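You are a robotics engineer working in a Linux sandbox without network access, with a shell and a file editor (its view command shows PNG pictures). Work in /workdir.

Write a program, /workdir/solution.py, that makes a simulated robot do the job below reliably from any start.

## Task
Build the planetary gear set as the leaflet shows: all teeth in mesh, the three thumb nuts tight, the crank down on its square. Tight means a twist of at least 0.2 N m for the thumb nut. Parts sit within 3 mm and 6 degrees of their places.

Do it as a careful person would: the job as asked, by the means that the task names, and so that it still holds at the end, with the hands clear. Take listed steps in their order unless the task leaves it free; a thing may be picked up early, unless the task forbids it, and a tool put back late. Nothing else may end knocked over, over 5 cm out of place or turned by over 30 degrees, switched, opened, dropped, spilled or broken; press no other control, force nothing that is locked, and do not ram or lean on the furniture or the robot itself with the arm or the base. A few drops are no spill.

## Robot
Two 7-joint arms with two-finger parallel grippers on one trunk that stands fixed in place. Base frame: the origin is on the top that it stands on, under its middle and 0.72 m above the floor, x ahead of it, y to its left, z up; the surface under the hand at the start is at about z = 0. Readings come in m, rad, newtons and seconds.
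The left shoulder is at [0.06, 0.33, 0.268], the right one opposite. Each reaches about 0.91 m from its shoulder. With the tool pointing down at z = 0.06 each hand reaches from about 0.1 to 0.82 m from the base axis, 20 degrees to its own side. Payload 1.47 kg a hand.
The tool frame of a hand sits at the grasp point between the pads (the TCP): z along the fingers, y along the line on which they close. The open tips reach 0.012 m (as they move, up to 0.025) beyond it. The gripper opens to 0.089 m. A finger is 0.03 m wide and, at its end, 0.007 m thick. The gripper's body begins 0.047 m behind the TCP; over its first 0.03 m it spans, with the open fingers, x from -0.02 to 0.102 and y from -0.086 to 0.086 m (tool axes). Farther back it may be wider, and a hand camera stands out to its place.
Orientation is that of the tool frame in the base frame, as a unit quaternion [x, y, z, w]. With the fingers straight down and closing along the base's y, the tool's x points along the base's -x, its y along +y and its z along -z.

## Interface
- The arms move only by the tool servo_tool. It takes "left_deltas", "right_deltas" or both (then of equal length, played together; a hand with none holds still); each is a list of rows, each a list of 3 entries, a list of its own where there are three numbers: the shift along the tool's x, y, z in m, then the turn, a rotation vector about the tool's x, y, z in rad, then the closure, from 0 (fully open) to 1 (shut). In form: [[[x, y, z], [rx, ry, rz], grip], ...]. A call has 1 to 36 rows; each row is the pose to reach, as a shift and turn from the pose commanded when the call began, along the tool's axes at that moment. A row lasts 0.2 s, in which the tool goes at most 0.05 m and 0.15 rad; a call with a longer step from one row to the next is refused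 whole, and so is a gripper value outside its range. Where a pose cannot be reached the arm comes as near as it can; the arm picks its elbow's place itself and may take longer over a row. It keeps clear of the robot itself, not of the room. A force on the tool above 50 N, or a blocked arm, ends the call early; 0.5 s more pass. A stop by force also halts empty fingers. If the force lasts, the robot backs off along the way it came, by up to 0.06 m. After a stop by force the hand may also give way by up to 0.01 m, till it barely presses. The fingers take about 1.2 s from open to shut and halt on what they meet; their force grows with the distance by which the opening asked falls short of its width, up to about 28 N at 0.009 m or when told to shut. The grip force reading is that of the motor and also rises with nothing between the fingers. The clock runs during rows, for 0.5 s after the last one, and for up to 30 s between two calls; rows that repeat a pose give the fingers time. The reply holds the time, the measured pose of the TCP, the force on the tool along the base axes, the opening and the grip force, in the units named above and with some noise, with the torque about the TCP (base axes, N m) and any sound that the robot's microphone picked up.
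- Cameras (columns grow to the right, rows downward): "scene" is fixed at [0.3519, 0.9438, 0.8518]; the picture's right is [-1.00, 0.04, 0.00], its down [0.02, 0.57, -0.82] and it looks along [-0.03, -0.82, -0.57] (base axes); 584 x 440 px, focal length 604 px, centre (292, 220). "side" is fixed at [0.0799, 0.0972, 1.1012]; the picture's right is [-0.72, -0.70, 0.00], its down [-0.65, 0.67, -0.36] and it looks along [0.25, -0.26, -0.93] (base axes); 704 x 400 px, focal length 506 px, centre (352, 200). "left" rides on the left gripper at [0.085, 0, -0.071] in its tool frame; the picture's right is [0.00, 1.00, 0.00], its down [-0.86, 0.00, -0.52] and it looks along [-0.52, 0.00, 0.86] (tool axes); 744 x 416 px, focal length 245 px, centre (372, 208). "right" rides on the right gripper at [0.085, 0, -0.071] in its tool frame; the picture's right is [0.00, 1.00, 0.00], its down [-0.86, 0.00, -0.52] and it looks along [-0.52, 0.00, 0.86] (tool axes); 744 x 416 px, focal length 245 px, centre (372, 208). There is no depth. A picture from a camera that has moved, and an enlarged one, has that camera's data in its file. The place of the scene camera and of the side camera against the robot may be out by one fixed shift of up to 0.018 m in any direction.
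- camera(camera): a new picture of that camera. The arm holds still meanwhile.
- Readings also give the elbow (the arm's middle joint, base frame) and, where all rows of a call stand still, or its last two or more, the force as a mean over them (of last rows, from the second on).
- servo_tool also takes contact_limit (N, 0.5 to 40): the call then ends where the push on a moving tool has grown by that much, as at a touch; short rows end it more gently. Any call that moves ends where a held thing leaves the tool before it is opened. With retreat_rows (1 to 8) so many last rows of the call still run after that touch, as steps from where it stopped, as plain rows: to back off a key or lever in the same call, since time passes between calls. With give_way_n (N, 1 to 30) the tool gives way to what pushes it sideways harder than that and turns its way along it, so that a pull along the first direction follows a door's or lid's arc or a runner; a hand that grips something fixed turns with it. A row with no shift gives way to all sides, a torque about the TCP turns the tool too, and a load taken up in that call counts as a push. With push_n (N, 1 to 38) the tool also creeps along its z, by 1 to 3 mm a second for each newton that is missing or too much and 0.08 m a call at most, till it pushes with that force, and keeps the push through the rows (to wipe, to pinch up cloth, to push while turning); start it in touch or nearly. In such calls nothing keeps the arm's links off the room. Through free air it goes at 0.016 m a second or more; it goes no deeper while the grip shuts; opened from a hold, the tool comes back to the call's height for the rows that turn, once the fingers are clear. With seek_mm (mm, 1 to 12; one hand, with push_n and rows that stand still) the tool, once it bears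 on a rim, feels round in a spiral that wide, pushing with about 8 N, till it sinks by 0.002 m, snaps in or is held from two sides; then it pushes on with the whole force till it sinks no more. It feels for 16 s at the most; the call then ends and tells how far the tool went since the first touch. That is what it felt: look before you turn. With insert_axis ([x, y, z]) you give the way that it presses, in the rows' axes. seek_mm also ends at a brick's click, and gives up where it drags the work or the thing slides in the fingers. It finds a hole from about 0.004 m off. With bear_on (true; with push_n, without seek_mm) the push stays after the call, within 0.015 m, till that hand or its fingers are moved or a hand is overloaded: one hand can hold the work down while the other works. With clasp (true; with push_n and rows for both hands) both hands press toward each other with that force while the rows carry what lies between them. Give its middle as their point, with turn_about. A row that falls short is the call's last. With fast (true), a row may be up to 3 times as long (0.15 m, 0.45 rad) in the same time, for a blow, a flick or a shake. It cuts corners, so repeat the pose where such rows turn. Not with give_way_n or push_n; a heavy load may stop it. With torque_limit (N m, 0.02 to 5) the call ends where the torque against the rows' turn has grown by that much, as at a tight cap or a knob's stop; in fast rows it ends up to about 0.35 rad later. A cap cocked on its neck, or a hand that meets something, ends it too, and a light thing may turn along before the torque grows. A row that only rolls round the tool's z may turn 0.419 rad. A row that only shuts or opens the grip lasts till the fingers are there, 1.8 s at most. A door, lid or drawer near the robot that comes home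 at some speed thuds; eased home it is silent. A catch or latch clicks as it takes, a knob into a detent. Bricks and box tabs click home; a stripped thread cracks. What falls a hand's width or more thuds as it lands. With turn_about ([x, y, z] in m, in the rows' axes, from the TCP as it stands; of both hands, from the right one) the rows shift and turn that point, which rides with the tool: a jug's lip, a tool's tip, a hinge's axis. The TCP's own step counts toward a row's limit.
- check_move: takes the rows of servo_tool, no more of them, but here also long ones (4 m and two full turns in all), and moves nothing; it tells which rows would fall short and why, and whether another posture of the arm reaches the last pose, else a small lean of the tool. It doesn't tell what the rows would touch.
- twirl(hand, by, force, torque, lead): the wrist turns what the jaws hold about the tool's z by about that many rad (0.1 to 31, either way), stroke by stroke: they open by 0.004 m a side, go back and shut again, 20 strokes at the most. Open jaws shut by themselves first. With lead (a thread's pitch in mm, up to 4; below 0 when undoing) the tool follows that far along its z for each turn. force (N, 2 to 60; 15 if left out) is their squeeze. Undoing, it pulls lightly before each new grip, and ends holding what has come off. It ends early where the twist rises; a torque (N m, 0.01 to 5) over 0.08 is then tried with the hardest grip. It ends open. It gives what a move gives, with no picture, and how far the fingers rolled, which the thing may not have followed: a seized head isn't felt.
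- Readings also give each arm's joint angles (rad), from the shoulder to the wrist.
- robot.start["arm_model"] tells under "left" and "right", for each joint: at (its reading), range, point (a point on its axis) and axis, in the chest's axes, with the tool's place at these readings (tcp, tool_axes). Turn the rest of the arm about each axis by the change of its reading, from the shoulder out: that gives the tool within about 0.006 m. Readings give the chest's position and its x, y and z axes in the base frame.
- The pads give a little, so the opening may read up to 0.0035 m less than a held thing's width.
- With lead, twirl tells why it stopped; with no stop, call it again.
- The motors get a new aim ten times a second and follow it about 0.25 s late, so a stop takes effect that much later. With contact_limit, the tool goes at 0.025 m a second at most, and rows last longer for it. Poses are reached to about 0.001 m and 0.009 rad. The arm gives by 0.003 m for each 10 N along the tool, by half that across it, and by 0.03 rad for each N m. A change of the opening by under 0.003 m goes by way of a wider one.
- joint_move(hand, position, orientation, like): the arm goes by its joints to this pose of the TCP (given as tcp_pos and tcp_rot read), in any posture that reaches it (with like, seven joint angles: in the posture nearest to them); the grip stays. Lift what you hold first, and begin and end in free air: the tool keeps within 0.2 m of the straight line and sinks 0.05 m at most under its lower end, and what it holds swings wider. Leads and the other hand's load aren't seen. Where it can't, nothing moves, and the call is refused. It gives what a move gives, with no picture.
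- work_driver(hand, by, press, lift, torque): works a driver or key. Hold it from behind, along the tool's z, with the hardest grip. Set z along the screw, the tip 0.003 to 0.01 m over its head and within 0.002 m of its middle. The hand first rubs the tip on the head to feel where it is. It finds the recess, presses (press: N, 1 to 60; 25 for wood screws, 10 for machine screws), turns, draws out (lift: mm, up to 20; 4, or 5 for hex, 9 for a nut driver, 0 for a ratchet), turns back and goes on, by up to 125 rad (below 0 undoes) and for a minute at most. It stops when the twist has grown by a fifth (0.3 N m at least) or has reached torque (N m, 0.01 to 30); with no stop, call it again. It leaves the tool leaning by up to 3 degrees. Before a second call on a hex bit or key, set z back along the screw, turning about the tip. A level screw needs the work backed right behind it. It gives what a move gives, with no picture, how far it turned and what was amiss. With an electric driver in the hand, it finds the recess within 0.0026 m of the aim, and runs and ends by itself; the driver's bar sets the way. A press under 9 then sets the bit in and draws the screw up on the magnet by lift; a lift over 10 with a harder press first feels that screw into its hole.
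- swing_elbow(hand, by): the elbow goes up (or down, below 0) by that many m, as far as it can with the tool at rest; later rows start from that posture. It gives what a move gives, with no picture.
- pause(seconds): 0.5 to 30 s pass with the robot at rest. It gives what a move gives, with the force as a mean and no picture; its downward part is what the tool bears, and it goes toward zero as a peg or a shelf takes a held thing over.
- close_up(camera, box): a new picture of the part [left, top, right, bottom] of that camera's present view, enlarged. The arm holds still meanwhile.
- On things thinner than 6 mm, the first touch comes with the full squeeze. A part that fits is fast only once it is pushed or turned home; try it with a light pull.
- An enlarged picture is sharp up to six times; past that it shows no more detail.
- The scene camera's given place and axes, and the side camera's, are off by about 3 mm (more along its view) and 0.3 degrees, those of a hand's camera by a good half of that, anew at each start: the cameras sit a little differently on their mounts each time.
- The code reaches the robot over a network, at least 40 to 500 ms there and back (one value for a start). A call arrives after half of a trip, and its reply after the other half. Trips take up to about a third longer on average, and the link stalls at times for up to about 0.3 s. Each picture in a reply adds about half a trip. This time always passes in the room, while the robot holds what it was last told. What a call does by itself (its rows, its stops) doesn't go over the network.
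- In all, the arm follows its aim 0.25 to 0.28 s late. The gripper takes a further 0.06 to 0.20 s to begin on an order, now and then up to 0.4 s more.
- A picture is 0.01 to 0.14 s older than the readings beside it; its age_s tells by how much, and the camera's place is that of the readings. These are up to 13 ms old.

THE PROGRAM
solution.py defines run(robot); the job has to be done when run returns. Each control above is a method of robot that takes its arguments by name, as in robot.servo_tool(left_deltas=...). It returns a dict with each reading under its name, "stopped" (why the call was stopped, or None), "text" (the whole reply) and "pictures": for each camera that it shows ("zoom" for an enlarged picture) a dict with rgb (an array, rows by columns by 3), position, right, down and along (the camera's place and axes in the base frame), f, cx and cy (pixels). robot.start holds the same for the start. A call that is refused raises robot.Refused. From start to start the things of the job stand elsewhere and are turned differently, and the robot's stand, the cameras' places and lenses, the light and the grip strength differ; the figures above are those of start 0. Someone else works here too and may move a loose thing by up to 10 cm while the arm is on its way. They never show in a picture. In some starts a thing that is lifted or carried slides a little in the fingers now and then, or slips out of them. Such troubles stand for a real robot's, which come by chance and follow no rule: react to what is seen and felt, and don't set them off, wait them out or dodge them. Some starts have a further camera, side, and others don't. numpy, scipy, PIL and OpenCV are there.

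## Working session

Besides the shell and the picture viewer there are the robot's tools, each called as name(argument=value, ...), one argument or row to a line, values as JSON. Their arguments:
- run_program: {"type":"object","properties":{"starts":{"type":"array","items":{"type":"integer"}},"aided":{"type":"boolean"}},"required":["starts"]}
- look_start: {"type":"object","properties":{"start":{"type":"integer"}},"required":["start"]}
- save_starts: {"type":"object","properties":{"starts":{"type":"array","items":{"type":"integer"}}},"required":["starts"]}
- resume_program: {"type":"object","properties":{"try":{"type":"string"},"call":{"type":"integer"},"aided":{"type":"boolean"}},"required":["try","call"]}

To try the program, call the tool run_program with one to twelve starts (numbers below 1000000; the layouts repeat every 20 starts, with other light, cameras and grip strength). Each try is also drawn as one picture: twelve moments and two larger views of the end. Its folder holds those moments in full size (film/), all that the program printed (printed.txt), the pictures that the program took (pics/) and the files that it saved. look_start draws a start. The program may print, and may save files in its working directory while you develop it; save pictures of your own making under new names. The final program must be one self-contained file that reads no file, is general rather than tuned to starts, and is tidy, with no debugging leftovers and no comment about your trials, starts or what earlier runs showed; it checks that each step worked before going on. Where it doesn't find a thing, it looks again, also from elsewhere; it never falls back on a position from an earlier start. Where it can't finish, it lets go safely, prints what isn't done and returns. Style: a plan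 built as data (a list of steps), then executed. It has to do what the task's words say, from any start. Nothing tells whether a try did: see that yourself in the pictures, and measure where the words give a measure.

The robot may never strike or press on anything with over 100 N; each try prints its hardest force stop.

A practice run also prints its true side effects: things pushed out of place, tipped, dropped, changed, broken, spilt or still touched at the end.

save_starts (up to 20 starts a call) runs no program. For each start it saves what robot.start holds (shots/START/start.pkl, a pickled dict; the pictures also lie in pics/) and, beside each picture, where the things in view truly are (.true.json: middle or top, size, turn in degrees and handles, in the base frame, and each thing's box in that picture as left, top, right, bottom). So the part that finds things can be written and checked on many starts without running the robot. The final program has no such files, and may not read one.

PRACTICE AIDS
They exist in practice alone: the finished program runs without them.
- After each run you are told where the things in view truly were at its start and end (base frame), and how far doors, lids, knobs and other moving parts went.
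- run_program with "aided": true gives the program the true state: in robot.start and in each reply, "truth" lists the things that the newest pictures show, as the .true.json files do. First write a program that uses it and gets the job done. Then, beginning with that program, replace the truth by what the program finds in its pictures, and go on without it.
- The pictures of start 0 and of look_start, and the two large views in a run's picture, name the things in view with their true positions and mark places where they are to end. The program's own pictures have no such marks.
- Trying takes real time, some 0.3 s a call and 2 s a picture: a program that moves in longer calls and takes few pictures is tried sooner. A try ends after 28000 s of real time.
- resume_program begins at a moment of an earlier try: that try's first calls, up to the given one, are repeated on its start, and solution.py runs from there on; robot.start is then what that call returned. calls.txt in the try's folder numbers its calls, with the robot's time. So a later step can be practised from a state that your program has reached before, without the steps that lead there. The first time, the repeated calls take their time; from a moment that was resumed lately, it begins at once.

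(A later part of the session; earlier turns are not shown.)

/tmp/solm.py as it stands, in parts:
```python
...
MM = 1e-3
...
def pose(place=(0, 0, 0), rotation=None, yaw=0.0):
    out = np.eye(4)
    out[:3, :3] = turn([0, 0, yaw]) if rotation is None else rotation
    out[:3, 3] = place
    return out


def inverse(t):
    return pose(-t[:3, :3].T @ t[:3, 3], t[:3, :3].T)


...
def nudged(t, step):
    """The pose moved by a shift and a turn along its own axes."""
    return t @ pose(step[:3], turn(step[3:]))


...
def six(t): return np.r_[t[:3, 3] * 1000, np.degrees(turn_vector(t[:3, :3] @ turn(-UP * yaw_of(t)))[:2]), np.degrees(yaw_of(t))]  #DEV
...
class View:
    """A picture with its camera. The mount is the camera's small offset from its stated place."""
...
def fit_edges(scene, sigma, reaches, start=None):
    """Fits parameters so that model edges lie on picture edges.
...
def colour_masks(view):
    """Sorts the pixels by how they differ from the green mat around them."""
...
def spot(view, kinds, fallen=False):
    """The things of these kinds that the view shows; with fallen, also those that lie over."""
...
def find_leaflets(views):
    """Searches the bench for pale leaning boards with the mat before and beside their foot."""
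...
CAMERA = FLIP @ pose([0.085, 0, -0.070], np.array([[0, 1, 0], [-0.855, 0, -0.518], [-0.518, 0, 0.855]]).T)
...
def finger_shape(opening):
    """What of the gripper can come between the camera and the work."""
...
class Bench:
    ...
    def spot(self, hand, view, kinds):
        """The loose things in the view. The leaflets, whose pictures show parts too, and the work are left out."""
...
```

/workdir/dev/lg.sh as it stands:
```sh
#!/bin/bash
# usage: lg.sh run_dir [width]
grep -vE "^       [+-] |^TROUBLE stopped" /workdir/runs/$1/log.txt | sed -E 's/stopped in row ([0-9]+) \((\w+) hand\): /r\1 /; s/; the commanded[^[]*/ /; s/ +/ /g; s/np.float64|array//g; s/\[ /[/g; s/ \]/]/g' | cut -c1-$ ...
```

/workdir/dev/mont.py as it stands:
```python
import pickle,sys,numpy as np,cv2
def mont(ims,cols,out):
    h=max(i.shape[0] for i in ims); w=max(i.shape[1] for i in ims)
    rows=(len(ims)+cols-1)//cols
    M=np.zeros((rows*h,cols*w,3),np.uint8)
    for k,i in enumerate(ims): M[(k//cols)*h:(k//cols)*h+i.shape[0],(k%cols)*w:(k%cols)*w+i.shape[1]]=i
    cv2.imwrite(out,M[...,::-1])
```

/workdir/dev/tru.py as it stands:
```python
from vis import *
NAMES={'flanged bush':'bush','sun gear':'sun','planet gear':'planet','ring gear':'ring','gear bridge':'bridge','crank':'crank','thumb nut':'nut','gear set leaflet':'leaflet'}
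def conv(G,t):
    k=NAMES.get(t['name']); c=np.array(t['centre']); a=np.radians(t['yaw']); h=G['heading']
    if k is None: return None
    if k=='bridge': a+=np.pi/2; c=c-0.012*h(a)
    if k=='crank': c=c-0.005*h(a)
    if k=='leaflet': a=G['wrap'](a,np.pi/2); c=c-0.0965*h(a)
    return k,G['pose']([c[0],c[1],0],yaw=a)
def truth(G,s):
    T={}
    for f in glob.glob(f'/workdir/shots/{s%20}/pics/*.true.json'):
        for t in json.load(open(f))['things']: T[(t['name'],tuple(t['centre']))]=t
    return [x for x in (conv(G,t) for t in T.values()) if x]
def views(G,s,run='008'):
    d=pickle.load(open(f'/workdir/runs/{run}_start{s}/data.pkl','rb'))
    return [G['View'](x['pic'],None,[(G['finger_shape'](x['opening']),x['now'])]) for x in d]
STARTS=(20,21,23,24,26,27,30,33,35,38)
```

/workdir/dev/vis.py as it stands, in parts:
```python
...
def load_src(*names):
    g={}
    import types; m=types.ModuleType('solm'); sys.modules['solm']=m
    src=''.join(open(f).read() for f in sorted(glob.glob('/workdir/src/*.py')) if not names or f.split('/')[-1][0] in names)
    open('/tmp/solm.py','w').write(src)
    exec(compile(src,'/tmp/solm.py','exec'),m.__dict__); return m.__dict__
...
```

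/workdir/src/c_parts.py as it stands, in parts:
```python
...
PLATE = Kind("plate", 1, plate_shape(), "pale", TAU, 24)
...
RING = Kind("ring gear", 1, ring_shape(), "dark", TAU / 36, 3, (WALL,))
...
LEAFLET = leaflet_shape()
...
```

View /workdir/runs/015_start103/film.png

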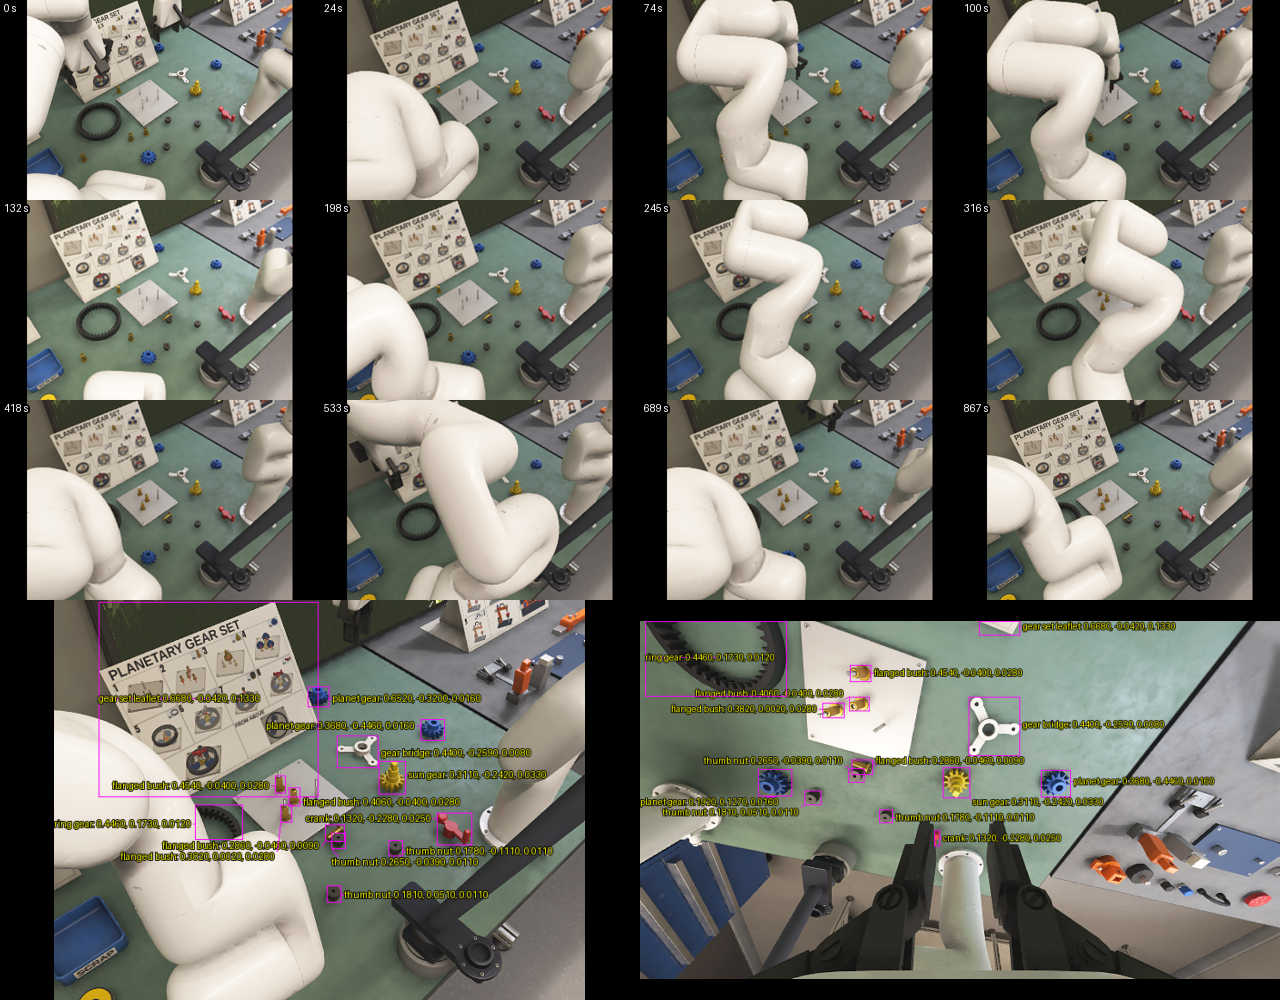

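View /workdir/runs/015_start116/film.png

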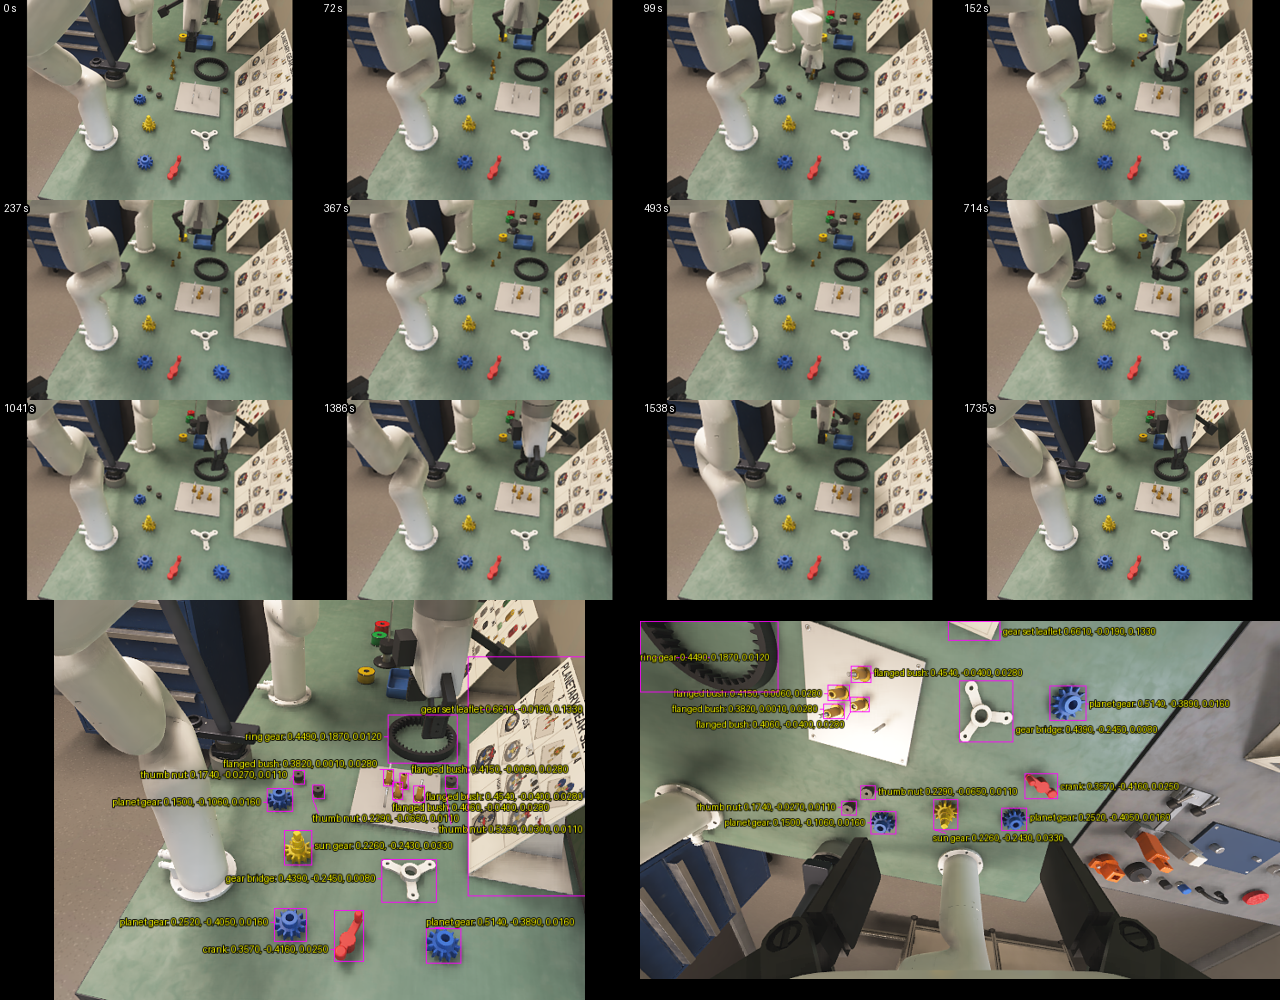

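```bash
cd /workdir; for s in 104 108 111 113 118; do echo == $s; bash dev/lg.sh 015_start$s 260 | grep -B3 -A6 -E "other arm|fell short" | grep -vE "plate \[|inspect|built" | head -16; done
```

```text
== 104
STEP bush on the middle pin 0.0
 stock [403.91 -137.58 0. 0. 0. 0.25] [574.26 -139.12 0. 0. 0. 0.27] [526.45 489.38 0. 0. 0. 0.36]
calibrate left [-1.62 -0.09 0.39 -2.08 2.91 1.31 2.45 -1.81 -0.99] 0.783 1843
 check: 9 left hand would fall short: row 7, 8, 9 (row 7: the arm woul ... (row 7: the arm would meet the other arm; short by 0.039 m and 0.105 rad; no clear posture reaches the last pose from here; it does with the tool turned by [-0.262, -0.07, 0.0] rad abou
 check: 15 left hand would fall short: row 13, 14, 15 (row 13: the arm ... (row 13: the arm would meet the other arm; short by 0.034 m and 0.052 rad; no clear posture reaches the last pose from here; it does with the tool turned by [-0.262, -0.07, 0.0] rad abo
 check: 18 left hand would fall short: row 16, 17, 18 (row 16: the arm ... (row 16: the arm would meet the other arm; short by 0.036 m and 0.052 rad; no clear posture reaches the last pose from here; it does with the tool turned by [-0.262, -0.07, 0.0] rad abo
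 check: 9 left hand would fall short: row 7, 8, 9 (row 7: the arm woul ... (row 7: the arm would meet the other arm; short by 0.04 m and 0.07 rad; no clear posture reaches the last pose from here; it does with the tool turned by [-0.244, 0.07, 0.0] rad about t
 check: 13 left hand would fall short: row 11, 12, 13 (row 11: the arm ... (row 11: the arm would meet the other arm; short by 0.034 m and 0.052 rad; no clear posture reaches the last pose from here; it does with the tool turned by [-0.244, 0.07, 0.0] rad abou
 check: 16 left hand would fall short: row 14, 15, 16 (row 14: the arm ... (row 14: the arm would meet the other arm; short by 0.034 m and 0.052 rad; no clear posture reaches the last pose from here; it does with the tool turned by [-0.244, 0.07, 0.0] rad abou
 check: 9 left hand would fall short: row 7, 8, 9 (row 7: the arm woul ... (row 7: the arm would meet the other arm; short by 0.039 m and 0.035 rad; no clear posture reaches the last pose from here; it does with the tool turned by [-0.262, 0.0, 0.0] rad about 
 check: 13 left hand would fall short: row 11, 12, 13 (row 11: the arm ... (row 11: the arm would meet the other arm; short by 0.034 m and 0.052 rad; no clear posture reaches the last pose from here; it does with the tool turned by [-0.262, 0.0, 0.0] rad about
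 check: 16 left hand would fall short: row 14, 15, 16 (row 14: the arm ... (row 14: the arm would meet the other arm; short by 0.034 m and 0.052 rad; no clear posture reaches the last pose from here; it does with the tool turned by [-0.262, 0.0, 0.0] rad about
 check: 9 left hand would fall short: row 7, 8, 9 (row 7: the arm woul ... (row 7: the arm would meet the other arm; short by 0.04 m and 0.0 rad; no clear posture reaches the last pose from here; it does with the tool turned by [0.14, 0.227, 0.0] rad about the
 check: 15 left hand would fall short: row 13, 14, 15 (row 13: the arm ... (row 13: the arm would meet the other arm; short by 0.034 m and 0.052 rad; no clear posture reaches the last pose from here; it does with the tool turned by [0.14, 0.227, 0.0] rad about
 check: 18 left hand would fall short: row 16, 17, 18 (row 16: the arm ... (row 16: the arm would meet the other arm; short by 0.036 m and 0.052 rad; no clear posture reaches the last pose from here; it does with the tool turned by [0.14, 0.227, 0.0] rad about
 approach left [176.17 -234.95 36.91 0. 20.05 180.] 1.125
== 108
STEP thumb nut on stud 3 916.9
 check: 18 right hand would fall short: row 14, 15, 16, 17, 18 (row 14: ... (row 14: the arm would meet the other arm; short by 0.004 m and 0.017 rad; no clear posture reaches the last pose from here; it does with the tool turned by [0.227, -0.14, 0.0] rad abo
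 check: 28 right hand would fall short: row 25, 26, 27, 28 (row 25: the ... (row 25: the arm would meet the other arm; short by 0.02 m and 0.035 rad; no clear posture reaches the last pose from here; it does with the tool turned by [0.227, -0.14, 0.0] rad abou
 check: 30 right hand would fall short: row 27, 28, 29, 30 (row 27: the ... (row 27: the arm would meet the other arm; short by 0.018 m and 0.035 rad; no clear posture reaches the last pose from here; it does with the tool turned by [0.227, -0.14, 0.0] rad abo
 check: 20 right hand would fall short: row 16, 17, 18, 19, 20 (row 16: ... (row 16: the arm would meet the other arm; short by 0.005 m and 0.035 rad; no clear posture reaches the last pose from here; it does with the tool turned by [0.192, -0.192, 0.0] rad ab
 check: 30 right hand would fall short: row 27, 28, 29, 30 (row 27: the ... (row 27: the arm would meet the other arm; short by 0.019 m and 0.035 rad; no clear posture reaches the last pose from here; it does with the tool turned by [0.192, -0.192, 0.0] rad ab
 check: 32 right hand would fall short: row 29, 30, 31, 32 (row 29: the ... (row 29: the arm would meet the other arm; short by 0.015 m and 0.017 rad; no clear posture reaches the last pose from here; it does with the tool turned by [0.192, -0.192, 0.0] rad ab
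 check: 16 right hand would fall short: row 13, 14, 15, 16 (row 13: the ... (row 13: the arm would meet the other arm; short by 0.019 m and 0.105 rad; no clear posture reaches the last pose from here; it does with the tool turned by [0.244, -0.07, 0.0] rad abo
 check: 26 right hand would fall short: row 23, 24, 25, 26 (row 23: the ... (row 23: the arm would meet the other arm; short by 0.021 m and 0.035 rad; no clear posture reaches the last pose from here; it does with the tool turned by [0.244, -0.07, 0.0] rad abo
 check: 28 right hand would fall short: row 25, 26, 27, 28 (row 25: the ... (row 25: the arm would meet the other arm; short by 0.016 m and 0.017 rad; no clear posture reaches the last pose from here; it does with the tool turned by [0.244, -0.07, 0.0] rad abo
 check: 22 right hand would fall short: row 18, 19, 20, 21, 22 (row 18: ... (row 18: the arm would meet the other arm; short by 0.007 m and 0.07 rad; no clear posture reaches the last pose from here; it does with the tool turned by [0.122, -0.227, 0.0] rad abo
 check: 32 right hand would fall short: row 29, 30, 31, 32 (row 29: the ... (row 29: the arm would meet the other arm; short by 0.018 m and 0.035 rad; no clear posture reaches the last pose from here; it does with the tool turned by [0.122, -0.227, 0.0] rad ab
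 check: 34 right hand would fall short: row 31, 32, 33, 34 (row 31: the ... (row 31: the arm would meet the other arm; short by 0.018 m and 0.035 rad; no clear posture reaches the last pose from here; it does with the tool turned by [0.122, -0.227, 0.0] rad ab
 check: 10 right hand would fall short: row 7, 8, 9, 10 (row 7: the arm ... (row 7: the arm would meet the other arm; short by 0.032 m and 0.035 rad; no clear posture reaches the last pose from here; it does with the tool turned by [0.14, 0.227, 0.0] rad about
 check: 16 right hand would fall short: row 13, 14, 15, 16 (row 13: the ... (row 13: the arm would meet the other arm; short by 0.032 m and 0.052 rad; no clear posture reaches the last pose from here; it does with the tool turned by [0.14, 0.227, 0.0] rad abou
 check: 18 right hand would fall short: row 15, 16, 17, 18 (row 15: the ... (row 15: the arm would meet the other arm; short by 0.031 m and 0.052 rad; no clear posture reaches the last pose from here; it does with the tool turned by [0.14, 0.227, 0.0] rad abou
== 111
STEP bush on stud 3 190.1
 check: 20 right hand would fall short: row 18 (row 18: the arm would m ... (row 18: the arm would meet the other arm; short by 0.004 m and 0.017 rad; another posture of the arm reaches the last pose)
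 approach right [136.99 200.92 35.36 0. 0. 135.] 1.891
 seen [136.41 199.94 0. 0. 0. -0.01] 0.793 [(([136., 200., 0., 0.]), (0.74))]
 close [138.27 199.46 0. 0. 0. -0.01] [1.85 -0.48 -0.1] 0.895 271
 gripped [0.01 -0.34 0.14 -0.13 0.32 0.09] 13.7 [0.9, 0.6, -0.1] 28.1
 check: 14 right hand would fall short: row 1, 2 (row 1: the arm would ... (row 1: the arm would meet the other arm; short by 0.011 m and 0.0 rad; another posture of the arm reaches the last pose)
 check: 25 right hand would fall short: row 1, 2 (row 1: the arm would ... (row 1: the arm would meet the other arm; short by 0.011 m and 0.0 rad; another posture of the arm reaches the last pose)
 check: 27 right hand would fall short: row 1, 2 (row 1: the arm would ... (row 1: the arm would meet the other arm; short by 0.011 m and 0.0 rad; another posture of the arm reaches the last pose)
 check: 16 right hand would fall short: row 1, 2 (row 1: the arm would ... (row 1: the arm would meet the other arm; short by 0.011 m and 0.0 rad; another posture of the arm reaches the last pose)
 check: 26 right hand would fall short: row 1, 2 (row 1: the arm would ... (row 1: the arm would meet the other arm; short by 0.011 m and 0.0 rad; another posture of the arm reaches the last pose)
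 check: 28 right hand would fall short: row 1, 2 (row 1: the arm would ... (row 1: the arm would meet the other arm; short by 0.011 m and 0.0 rad; another posture of the arm reaches the last pose)
 check: 18 right hand would fall short: row 1, 2 (row 1: the arm would ... (row 1: the arm would meet the other arm; short by 0.011 m and 0.0 rad; another posture of the arm reaches the last pose)
 check: 28 right hand would fall short: row 1, 2 (row 1: the arm would ... (row 1: the arm would meet the other arm; short by 0.011 m and 0.0 rad; another posture of the arm reaches the last pose)
 check: 30 right hand would fall short: row 1, 2 (row 1: the arm would ... (row 1: the arm would meet the other arm; short by 0.011 m and 0.0 rad; another posture of the arm reaches the last pose)
 check: 20 right hand would fall short: row 1, 2 (row 1: the arm would ... (row 1: the arm would meet the other arm; short by 0.011 m and 0.0 rad; another posture of the arm reaches the last pose)
== 113
 seen [118.92 229.56 -0. 0. 0. 0.01] 0.878 [(([119., 230., 0., 0.]), (0.81))]
 close [118.72 229.73 -0. 0. 0. 0.01] [-0.19 0.17 0.] 0.83 204
 gripped [0.43 -0.39 0.22 -0.12 -0.03 -0.51] 25.1 [-0.5, 0.2, -0.4] 26.7
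 check: 13 right hand would fall short: row 2 (row 2: the arm would mee ... (row 2: the arm would meet the other arm; short by 0.021 m and 0.0 rad; another posture of the arm reaches the last pose)
 check: 16 right hand would fall short: row 2 (row 2: the arm would mee ... (row 2: the arm would meet the other arm; short by 0.021 m and 0.0 rad; another posture of the arm reaches the last pose)
 check: 16 right hand would fall short: row 2 (row 2: the arm would mee ... (row 2: the arm would meet the other arm; short by 0.021 m and 0.0 rad; another posture of the arm reaches the last pose)
 check: 13 right hand would fall short: row 2 (row 2: the arm would mee ... (row 2: the arm would meet the other arm; short by 0.021 m and 0.0 rad; another posture of the arm reaches the last pose)
 check: 22 right hand would fall short: row 2 (row 2: the arm would mee ... (row 2: the arm would meet the other arm; short by 0.021 m and 0.0 rad; another posture of the arm reaches the last pose)
 check: 25 right hand would fall short: row 2 (row 2: the arm would mee ... (row 2: the arm would meet the other arm; short by 0.021 m and 0.0 rad; another posture of the arm reaches the last pose)
 check: 14 right hand would fall short: row 2 (row 2: the arm would mee ... (row 2: the arm would meet the other arm; short by 0.021 m and 0.0 rad; another posture of the arm reaches the last pose)
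 check: 16 right hand would fall short: row 2 (row 2: the arm would mee ... (row 2: the arm would meet the other arm; short by 0.021 m and 0.0 rad; another posture of the arm reaches the last pose)
 check: 15 right hand would fall short: row 2 (row 2: the arm would mee ... (row 2: the arm would meet the other arm; short by 0.021 m and 0.0 rad; another posture of the arm reaches the last pose)
 check: 15 right hand would fall short: row 2 (row 2: the arm would mee ... (row 2: the arm would meet the other arm; short by 0.021 m and 0.0 rad; another posture of the arm reaches the last pose)
 check: 24 right hand would fall short: row 2 (row 2: the arm would mee ... (row 2: the arm would meet the other arm; short by 0.021 m and 0.0 rad; another posture of the arm reaches the last pose)
 check: 27 right hand would fall short: row 2 (row 2: the arm would mee ... (row 2: the arm would meet the other arm; short by 0.021 m and 0.0 rad; another posture of the arm reaches the last pose)
 check: 17 right hand would fall short: row 2 (row 2: the arm would mee ... (row 2: the arm would meet the other arm; short by 0.021 m and 0.0 rad; another posture of the arm reaches the last pose)
== 118
 seen [136.47 -142.18 0. 0. 0. 47.09] 0.667 [(([136., -142., 0., 0.]), (0.6))]
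 close [136.82 -142.51 0. 0. 0. 46.36] [0.35 -0.34 -12.84] 0.846 739
 gripped [0.19 -0.45 -0.97 0.09 0.07 -0.1] 21.6 [0.7, 0.7, 0.3] 28.0
 fell short [-59.88 -211.31 3.27 -0.04 0.04 28.58] [1.37, 0.127, 0.04, 2.138, -0.005, 0.876, 0.126] clock: 346.7
left_tcp_pos: [0.1363, -0.142, 0.1454]
left_tcp_rot: [0.8, -0.6, 0.0, 0.001]
left_force: [0.9, -0.7, -0.1]
left_wrist_torque: [0.01, -0.03, 0.03]
left_opening: 0.0216
left_grip_force: 27.5
left_joint angles: [1.37, 0.127, 0.04, 2.138, -0.005, 0.876, 0.126]
left_elbow: [0.0766, 0.2398, 0
TROUBLE the arm fell short 346.7 [136.3 -142. 145.4 -0.09 0.07 106.26] 21.6
 in hand [0.68 0.54 -0.33] [-0.05 0.64 -0.11] 0.749 528
 set down [239.03 221.78 2.65 1.35 1.99 89.83] [242. 220.6 61.3 1.52 2.56 149.84] 1.552 21.6
calibrate right [0.38 -0.45 -2.44 0.27 -2.08 -0.84 0.02 -0.04 3.58] 0.84 1105
```

```bash
cd /workdir; bash dev/lg.sh 015_start101 200 | grep -E "calibrate|stock|TROUBLE" | head -20; grep -c . runs/015_start101/calls.txt; head -30 runs/015_start101/calls.txt | cut -c1-150; ls runs/015_start101/pics | head -30; grep -il crack runs/015*/*.txt
```

```text
 stock [404.83 -145.81 -0. 0. 0. -0.14] [527.47 484.35 0. 0. 0. -0.14] [555.03 -111.84 0. 0. 0. -3.23]
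 stock [404.83 -145.81 -0. 0. 0. -0.14] [527.47 484.35 0. 0. 0. -0.14] [555.03 -111.84 0. 0. 0. -3.23]
calibrate right [0.76 0.96 -0.98 -1.83 -1.47 -1.15 1.69 0.63 -1.32] 0.271 1712
TROUBLE the plate could not be measured 139.7 [404.7 -145.9 159.3 0.11 -0.04 -40.86] 88.9
 stock [405.03 -145.51 0. 0. 0. -0.11] [527.47 484.35 0. 0. 0. -0.14] [555.03 -111.84 0. 0. 0. -3.23]
 stock [405.03 -145.51 0. 0. 0. -0.11] [527.47 484.35 0. 0. 0. -0.14] [555.03 -111.84 0. 0. 0. -3.23]
calibrate right [1.04 0.55 -0.97 -1.69 -2.66 -2.1 1.63 0.41 -1.47] 0.28 1743
TROUBLE the plate could not be measured 270.6 [405. -145.6 160.6 0.11 -0.04 -40.24] 88.9
 stock [405.54 -146.06 0. 0. 0. -0.08] [527.47 484.35 0. 0. 0. -0.14] [555.03 -111.84 0. 0. 0. -3.23]
 stock [405.54 -146.06 0. 0. 0. -0.08] [527.47 484.35 0. 0. 0. -0.14] [555.03 -111.84 0. 0. 0. -3.23]
calibrate right [0.66 1.15 -0.88 1.21 -0.64 -0.79 1.28 0.97 -5.05] 0.283 1737
TROUBLE the plate could not be measured 402.3 [405.4 -146.4 160.2 0.32 -0.12 -40.5] 88.9
 stock [404.96 -145.95 0. 0. 0. -0.21] [527.47 484.35 0. 0. 0. -0.14] [555.03 -111.84 0. 0. 0. -3.23]
 stock [404.96 -145.95 0. 0. 0. -0.21] [527.47 484.35 0. 0. 0. -0.14] [555.03 -111.84 0. 0. 0. -3.23]
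calibrate right [0.81 0.86 -1.09 -0.39 -1.48 -1.26 1.77 0.77 -1.69] 0.29 1735
TROUBLE the plate could not be measured 532.7 [405. -145.8 160.5 -0.21 0.08 -40.71] 88.9
 stock [404.82 -137.99 0. 0. 0. -0.13] [527.47 484.35 0. 0. 0. -0.14] [555.03 -111.84 0. 0. 0. -3.23]
calibrate left [0.82 2.74 1.74 -2.92 -1.65 -2.03 0.64 -2.64 -0.03] 0.803 1839
calibrate right [0.94 1.41 -0.38 -3.41 0.22 -0.37 0.17 -0.03 -0.66] 0.843 1263
 stock [405.62 -140.66 0. 0. 0. -0.17] [527.47 484.35 0. 0. 0. -0.14] [555.03 -111.84 0. 0. 0. -3.23]
767
1 0.2 s check_move
2 5.4 s servo_tool
3 7.1 s servo_tool
4 7.3 s check_move
5 12.4 s servo_tool
6 16.1 s servo_tool
7 16.2 s camera
8 16.5 s check_move
9 18.7 s servo_tool
10 18.9 s camera
11 19.1 s check_move
12 21.4 s servo_tool
13 21.5 s camera
14 21.9 s check_move
15 28.1 s servo_tool
16 28.3 s check_move
17 32.2 s servo_tool
18 32.3 s check_move
19 35.2 s servo_tool
20 35.4 s camera
21 35.6 s check_move
22 38.3 s servo_tool
23 38.5 s camera
24 68.7 s check_move
25 74.8 s servo_tool
26 75.0 s check_move
27 79.0 s servo_tool
28 79.1 s check_move
29 82.0 s servo_tool
30 82.2 s camera
000_left.json
000_left.png
000_right.json
000_right.png
000_scene.json
000_scene.png
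000_side.json
000_side.png
009_right.json
009_right.png
013_right.json
013_right.png
016_right.json
016_right.png
025_left.json
025_left.png
028_left.json
028_left.png
038_right.json
038_right.png
041_right.json
041_right.png
045_right.json
045_right.png
048_right.json
048_right.png
052_right.json
052_right.png
055_right.json
055_right.png
```

```bash
cd /workdir; for d in runs/015_*; do echo -n "$d "; grep -m1 "   stock" $d/log.txt | sed -E 's/ +/ /g; s/ -?0\. / /g; s/ -?0\. / /g'; done; grep -h "^calibrate" runs/015_*/log.txt | sed -E 's/ +/ /g' | cut -c1-110
```

```text
runs/015_start101  stock [ 404.83 -145.81 -0.14] [527.47 484.35 -0.14] [ 555.03 -111.84 -3.23]
runs/015_start102  stock [358.83 8.69 0.06] [524.17 -3.25 -0.74] [478.55 637.03 -0. ]
runs/015_start103  stock [407.71 -39.58 0.12] [573.73 -41.61 0.32] [529.87 589.31 -0.08]
runs/015_start104  stock [ 403.91 -137.58 0.25] [ 574.26 -139.12 0.27] [526.45 489.38 0.36]
runs/015_start106  stock [402.71 -42.33 0.28] [565.44 -39.88 -0.59] [526.85 587.13 0.17]
runs/015_start107  stock [ 407.53 -139.99 -0.07] [ 574.76 -158.41 -0.57] [529.45 488.97 0.09]
runs/015_start108  stock [406.27 10.6 0.22] [567.11 10.58 0.05] [527.96 639.51 0.23]
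runs/015_start109  stock [405.68 59.23 -0.03] [574.83 49.23 -1.05] [530.54 686.59 0.07]
runs/015_start111  stock [406.41 -38.26 0.04] [567.59 -38.68 -0.09] [528.1 590.43 0.08]
runs/015_start113  stock [406.14 -40.66 -0.14] [ 565.17 -103.84 -1.88] [528.5 587.05 -0.13]
runs/015_start116  stock [407.38 -39.52 0.23] [566.03 -16.3 -1.52] [529.3 589.8 0.08]
runs/015_start118  stock [ 356.19 -139.15 -0.25] [478.71 490.03 0.31] [498.13 -20.15 2.29]
calibrate right [ 0.76 0.96 -0.98 -1.83 -1.47 -1.15 1.69 0.63 -1.32] 0.271 1712
calibrate right [ 1.04 0.55 -0.97 -1.69 -2.66 -2.1 1.63 0.41 -1.47] 0.28 1743
calibrate right [ 0.66 1.15 -0.88 1.21 -0.64 -0.79 1.28 0.97 -5.05] 0.283 1737
calibrate right [ 0.81 0.86 -1.09 -0.39 -1.48 -1.26 1.77 0.77 -1.69] 0.29 1735
calibrate left [ 0.82 2.74 1.74 -2.92 -1.65 -2.03 0.64 -2.64 -0.03] 0.803 1839
calibrate right [ 0.94 1.41 -0.38 -3.41 0.22 -0.37 0.17 -0.03 -0.66] 0.843 1263
calibrate left [ 0.37 0.91 -1.96 0.78 1.57 0.37 -2.81 0.47 -2.21] 0.795 1828
calibrate right [-2.22 -0.62 2.18 0.26 -2.6 -0.69 -0.06 0.24 -1.23] 0.851 1456
calibrate left [ 0.32 1.26 -2.91 -1.06 3.87 1.99 -1.99 0.69 -2.93] 0.808 1840
calibrate right [-0.6 -0. 2.94 0.27 -1.23 -0.13 0.31 -0.38 2.48] 0.835 1297
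calibrate left [-1.62 -0.09 0.39 -2.08 2.91 1.31 2.45 -1.81 -0.99] 0.783 1843
calibrate right [-0.48 0.74 0.01 -0.76 3.52 2.14 -0.11 0. 0.51] 0.798 1096
calibrate left [ 0.65 -0.34 1.55 -1.84 0.09 -0.64 2.41 2.22 -3.49] 0.794 1839
calibrate right [ 1.26 -0.18 0.36 1.29 3.37 1.66 0.1 0.08 1.13] 0.844 1818
calibrate left [ 0.78 0.82 0.3 0.29 0.05 0.23 -0.95 0.57 0.8 ] 0.788 1848
calibrate right [-0.4 0.76 -0.89 -0.01 -2.65 -1.21 -0.08 -0.14 0.59] 0.854 1265
calibrate left [ 0.78 0.62 -1.21 -1.09 1.55 0.85 -0.51 -0.33 -1.76] 0.811 1837
calibrate right [-0.87 1.61 -1.41 1.64 2.01 1.98 0.27 -0.14 -0.3 ] 0.805 1456
calibrate left [ 1.36 -0.52 0. -3.17 1.29 0.24 0.91 0.56 -0.9 ] 0.8 1819
calibrate right [ 1.34 -1.02 2.12 1.22 0.35 -1.41 0.1 0.23 1.81] 0.847 1461
calibrate left [ 0.25 -1.76 -0.15 -1.9 -3.06 -1.95 0.13 -0.78 -1.48] 0.667 1843
calibrate right [-0.42 0.34 -1.77 -0.86 -1.26 -0.4 -0.85 -0.28 2.9 ] 0.832 1434
calibrate left [-0.25 0.53 -3.12 -0.58 0.48 2.86 -0.27 0.14 -3.41] 0.752 1839
calibrate right [ 1.96 -0.59 2.89 1.44 0.98 -0.29 0.14 0.08 6.62] 0.791 1109
calibrate left [-0.33 0.05 0. 1.42 2.43 1.86 -1.75 -0.56 -4.98] 0.824 1849
calibrate right [-0.17 -0.18 2.26 0.87 -0.35 0.09 0.17 0.17 3.4 ] 0.845 1624
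calibrate left [ 0.75 -0.7 0.66 2.11 -1.44 -1.06 -0.24 -1.32 2.53] 0.808 1845
calibrate right [ 0.38 -0.45 -2.44 0.27 -2.08 -0.84 0.02 -0.04 3.58] 0.84 1105
```

```bash
cd /workdir; cat > dev/t_leaf.py <<'EOF'
from vis import *
import tru, time
G=load_src('a','b','c','d','e','f'); globals().update({k:v for k,v in G.items() if not k.startswith('__')})
def pic(path):
    d=json.load(open(path+'.json')); d['rgb']=cv2.imread(path+'.png')[...,::-1].copy(); return d
def survey_views(run,n=5,skip=0):
    fs=sorted(f[:-4] for f in glob.glob(f'/workdir/runs/{run}/pics/*.png') if not f.split('/')[-1].startswith('000') and 'zoom' not in f)[skip:skip+n]
    vs=[]
    for f in fs:
        v=View(pic(f)); v.blocks=[(finger_shape(0.089),v.stated@inverse(CAMERA))]; vs.append(v)
    return vs
if __name__=='__main__':
  for d in sorted(glob.glob('/workdir/runs/015_*')):
    run=d.split('/')[-1]; s=int(run.split('start')[1])
    T=[p for k,p in tru.truth(G,s) if k=='leaflet']
    vs=survey_views(run); t=time.time()
    L=find_leaflets(vs)
    print(s,[six(p)[[0,1,5]].round(1) for p in T],[six(p)[[0,1,5]].round(1) for p in L],round(time.time()-t,1))
EOF
./py dev/t_leaf.py
```

```text
101 [array([ 557.6, -112.9,   -3. ])] [array([527.4, 484.3,  -0.1]), array([ 555. , -111.8,   -3.2])] 1.5
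102 [array([524.5,  -2.3,  -1. ])] [array([524.2,  -3.2,  -0.7]), array([478.5, 637.1,  -0. ])] 1.1
103 [array([571.5, -42. ,   0. ])] [array([573.7, -41.5,   0.3]), array([529.8, 589.1,  -0.1])] 1.1
104 [array([ 576.5, -142. ,    0. ])] [array([ 574.3, -139.1,    0.3]), array([526.5, 489.4,   0.4])] 1.5
106 [array([568.5, -40. ,   0. ])] [array([563.8, -40.9,   0.1]), array([526.9, 587.1,   0.2])] 1.2
107 [array([ 573.5, -160. ,    0. ])] [array([ 574.8, -158.4,   -0.6]), array([529.5, 489.3,   0.1])] 1.6
108 [array([568.5,  10. ,   0. ])] [array([567.1,  10.6,   0. ]), array([527.9, 639.3,   0.2])] 1.2
109 [array([573.5,  51.7,  -1. ])] [array([574.8,  49.2,  -1. ]), array([530.5, 686.5,   0.1])] 1.2
111 [array([568.5, -40. ,   0. ])] [array([567.6, -38.7,  -0.1]), array([528.1, 590.3,   0.1])] 1.1
113 [] [array([ 565.2, -103.8,   -1.9]), array([528.5, 587.3,  -0.1])] 1.2
116 [array([564.5, -17.3,  -1. ])] [array([566. , -16.3,  -1.5]), array([529.3, 589.8,   0.1])] 1.2
118 [array([497.6, -18.4,   2. ])] [array([478.7, 490. ,   0.3]), array([498.1, -20.2,   2.3])] 1.2
```

```bash
cd /workdir; cat > dev/t_cal.py <<'EOF'
from t_leaf import *
run='015_start101'
Z=sorted(f[:-4] for f in glob.glob(f'/workdir/runs/{run}/pics/*zoom.png'))
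for k in range(0,12,3):
    vs=[]
    for f in Z[k:k+3]:
        v=View(pic(f)); v.blocks=[(finger_shape(0.089),v.stated@inverse(CAMERA))]; vs.append(v)
    for dy in (-0.0052,-0.009,0.009):
      plate=pose([0.4056,-0.1406+dy,0])
      def moved(values): return nudged(plate, np.r_[values[6:8], 0, 0, 0, values[8]])
      for reaches in ((6, 4, 2.5, 1.5, 1, 0.7),(12,9,6, 4, 2.5, 1.5, 1, 0.7)):
        t=time.time()
        fit = fit_edges(lambda values: [(view, nudged(view.stated, values[:6]), PLATE.shape, moved(values), ()) for view in vs],
                        [2 * MM] * 3 + [0.004] * 3 + [5 * MM] * 2 + [0.03], reaches)
        print(k,dy,reaches[0],(fit.values*1000).round(1),round(fit.support,2),round(time.time()-t,1))
    if k==3: break
vs=survey_views(run,11)
for v in vs:
    print([(six(t.place)[[0,1,5]].round(1),round(t.merit,2)) for t in spot(v,[PLATE])])
EOF
./py dev/t_cal.py
```

```text
0 -0.0052 6 [ 0.8  1.  -1.  -1.8 -1.4 -1.2  0.9  0.6 -3.7] 0.27 0.2
0 -0.0052 12 [ 1.   1.7 -0.4 -2.7  0.1 -0.4  0.1  5.2 -3.4] 0.84 0.3
0 -0.009 6 [ 1.5  1.8 -0.3 -2.4 -1.6 -1.7  0.1  3.2 -3.2] 0.28 0.2
0 -0.009 12 [ 1.   1.7 -0.4 -2.7  0.1 -0.4  0.1  9.  -3.4] 0.85 0.3
0 0.009 6 [ 0.8  1.7 -0.4 -3.1  0.4 -0.   0.1 -3.3 -2.9] 0.3 0.2
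0 0.009 12 [ 1.   1.7 -0.4 -2.7  0.1 -0.4  0.1 -9.  -3.4] 0.85 0.2
3 -0.0052 6 [ 1.1  0.6 -1.  -1.6 -2.7 -2.2  1.1  0.7 -3.2] 0.28 0.2
3 -0.0052 12 [ 0.9  1.4 -0.4 -3.3 -0.1 -0.2  0.1  5.2 -2.7] 0.84 0.2
3 -0.009 6 [ 1.4  1.4 -0.4 -3.4 -1.2 -1.4  0.1  3.3 -2.5] 0.26 0.2
3 -0.009 12 [ 0.9  1.4 -0.4 -3.3 -0.  -0.2  0.1  9.  -2.7] 0.84 0.2
3 0.009 6 [ 0.5  1.2 -0.4 -4.   1.4  0.7  0.1 -3.2 -2.2] 0.29 0.2
3 0.009 12 [ 0.9  1.4 -0.4 -3.3 -0.  -0.2  0.1 -9.  -2.7] 0.84 0.2
[(array([ 693.7, -257.7,  164.6]), np.float64(0.07))]
[(array([ 404.4, -144.2,   -0.2]), np.float64(0.33))]
[]
[]
[(array([ 404.8, -145.8,   -0.1]), np.float64(0.79))]
[(array([ 396.8, -138.3,   89.6]), np.float64(0.22))]
[(array([ 396.9, -140.2,  179.8]), np.float64(0.23))]
[(array([ 402.6, -140.8,   -0.1]), np.float64(0.28)), (array([ 439.4, -597.1,   74.6]), np.float64(0.02))]
[(array([ 388.2, -184.5, -105.3]), np.float64(0.01))]
[(array([ 410. , -141.1,   -0.1]), np.float64(0.64)), (array([ 618.5, -218.8, -118.2]), np.float64(0.18)), (array([ 414.2, -159.8,   -0.3]), np.float64(0.14))]
[(array([602.2, 359.1,  74.3]), np.float64(0.06))]
```

```bash
cd /workdir; cat > dev/t_plate.py <<'EOF'
from t_leaf import *
orig=G['refit']
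for d in sorted(glob.glob('/workdir/runs/015_*')):
    run=d.split('/')[-1]
    vs=survey_views(run,5); L=find_leaflets(vs)
    for v in vs: v.blocks+= [(LEAFLET,p) for p in L]; v.masks=None
    for kind in (PLATE,RING):
      line=''
      for R in ((3,2,1.2,.8),(10,6,3,2,1.2,.8)):
        G['refit']=lambda views,shape,place:orig(views,shape,place,reaches=R)
        line+=' | '+' '.join(f"{max([t.merit for t in spot(v,[kind])],default=0):.2f}" for v in vs)
        G['refit']=orig
      print(run[-3:],kind.name[:5],line)
EOF
./py dev/t_plate.py
```

```text
101 plate  | 0.00 0.33 0.00 0.00 0.79 | 0.00 0.72 0.00 0.00 0.78
101 ring   | 0.00 0.00 0.49 0.00 0.59 | 0.00 0.00 0.47 0.00 0.58
102 plate  | 0.00 0.16 0.83 0.00 0.69 | 0.00 0.16 0.82 0.00 0.69
102 ring   | 0.00 0.00 0.00 0.35 0.43 | 0.00 0.00 0.00 0.35 0.44
103 plate  | 0.00 0.13 0.77 0.00 0.59 | 0.00 0.19 0.77 0.00 0.60
103 ring   | 0.00 0.00 0.00 0.00 0.46 | 0.00 0.00 0.00 0.00 0.46
104 plate  | 0.00 0.80 0.77 0.00 0.73 | 0.00 0.80 0.77 0.00 0.75
104 ring   | 0.00 0.00 0.47 0.00 0.51 | 0.00 0.00 0.44 0.00 0.52
106 plate  | 0.00 0.31 0.75 0.00 0.60 | 0.00 0.31 0.75 0.00 0.60
106 ring   | 0.00 0.00 0.00 0.49 0.45 | 0.00 0.00 0.00 0.49 0.45
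107 plate  | 0.00 0.78 0.76 0.00 0.84 | 0.00 0.78 0.76 0.00 0.84
107 ring   | 0.00 0.00 0.38 0.00 0.56 | 0.00 0.00 0.40 0.00 0.56
108 plate  | 0.06 0.14 0.83 0.00 0.70 | 0.06 0.15 0.82 0.00 0.70
108 ring   | 0.00 0.00 0.00 0.67 0.53 | 0.00 0.00 0.00 0.67 0.53
109 plate  | 0.00 0.00 0.90 0.19 0.56 | 0.00 0.00 0.89 0.19 0.55
109 ring   | 0.00 0.00 0.00 0.50 0.21 | 0.00 0.00 0.00 0.50 0.31
111 plate  | 0.00 0.25 0.79 0.00 0.78 | 0.00 0.30 0.79 0.00 0.79
111 ring   | 0.00 0.00 0.00 0.51 0.51 | 0.00 0.00 0.00 0.51 0.51
113 plate  | 0.06 0.13 0.00 0.00 0.59 | 0.07 0.19 0.00 0.00 0.59
113 ring   | 0.00 0.00 0.00 0.00 0.47 | 0.00 0.00 0.00 0.00 0.47
116 plate  | 0.06 0.25 0.82 0.00 0.80 | 0.07 0.27 0.80 0.00 0.80
116 ring   | 0.00 0.00 0.00 0.00 0.50 | 0.00 0.00 0.00 0.00 0.50
118 plate  | 0.02 0.82 0.79 0.00 0.85 | 0.02 0.82 0.79 0.00 0.85
118 ring   | 0.00 0.00 0.51 0.00 0.50 | 0.00 0.00 0.51 0.00 0.50
```

```bash
cd /workdir; cat > dev/t_m.py <<'EOF'
from t_leaf import *
ims=[]
for run,k in (('015_start101',2),('015_start113',2),('015_start103',3),('015_start113',3)):
    vs=survey_views(run,5); L=find_leaflets(vs); v=vs[k]
    v.blocks+= [(LEAFLET,p) for p in L]; v.masks=None
    m=colour_masks(v); im=np.zeros_like(v.rgb)
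    for n,c in (('mat',(0,90,0)),('dark',(90,90,90)),('pale',(255,255,255)),('red',(255,0,0)),('blue',(0,0,255)),('yellow',(255,255,0))): im[m[n]]=c
    ims+=[v.rgb,im]
mont(ims,2,'/tmp/m.png')
EOF
./py dev/t_m.py
```

```text
(no output)
```

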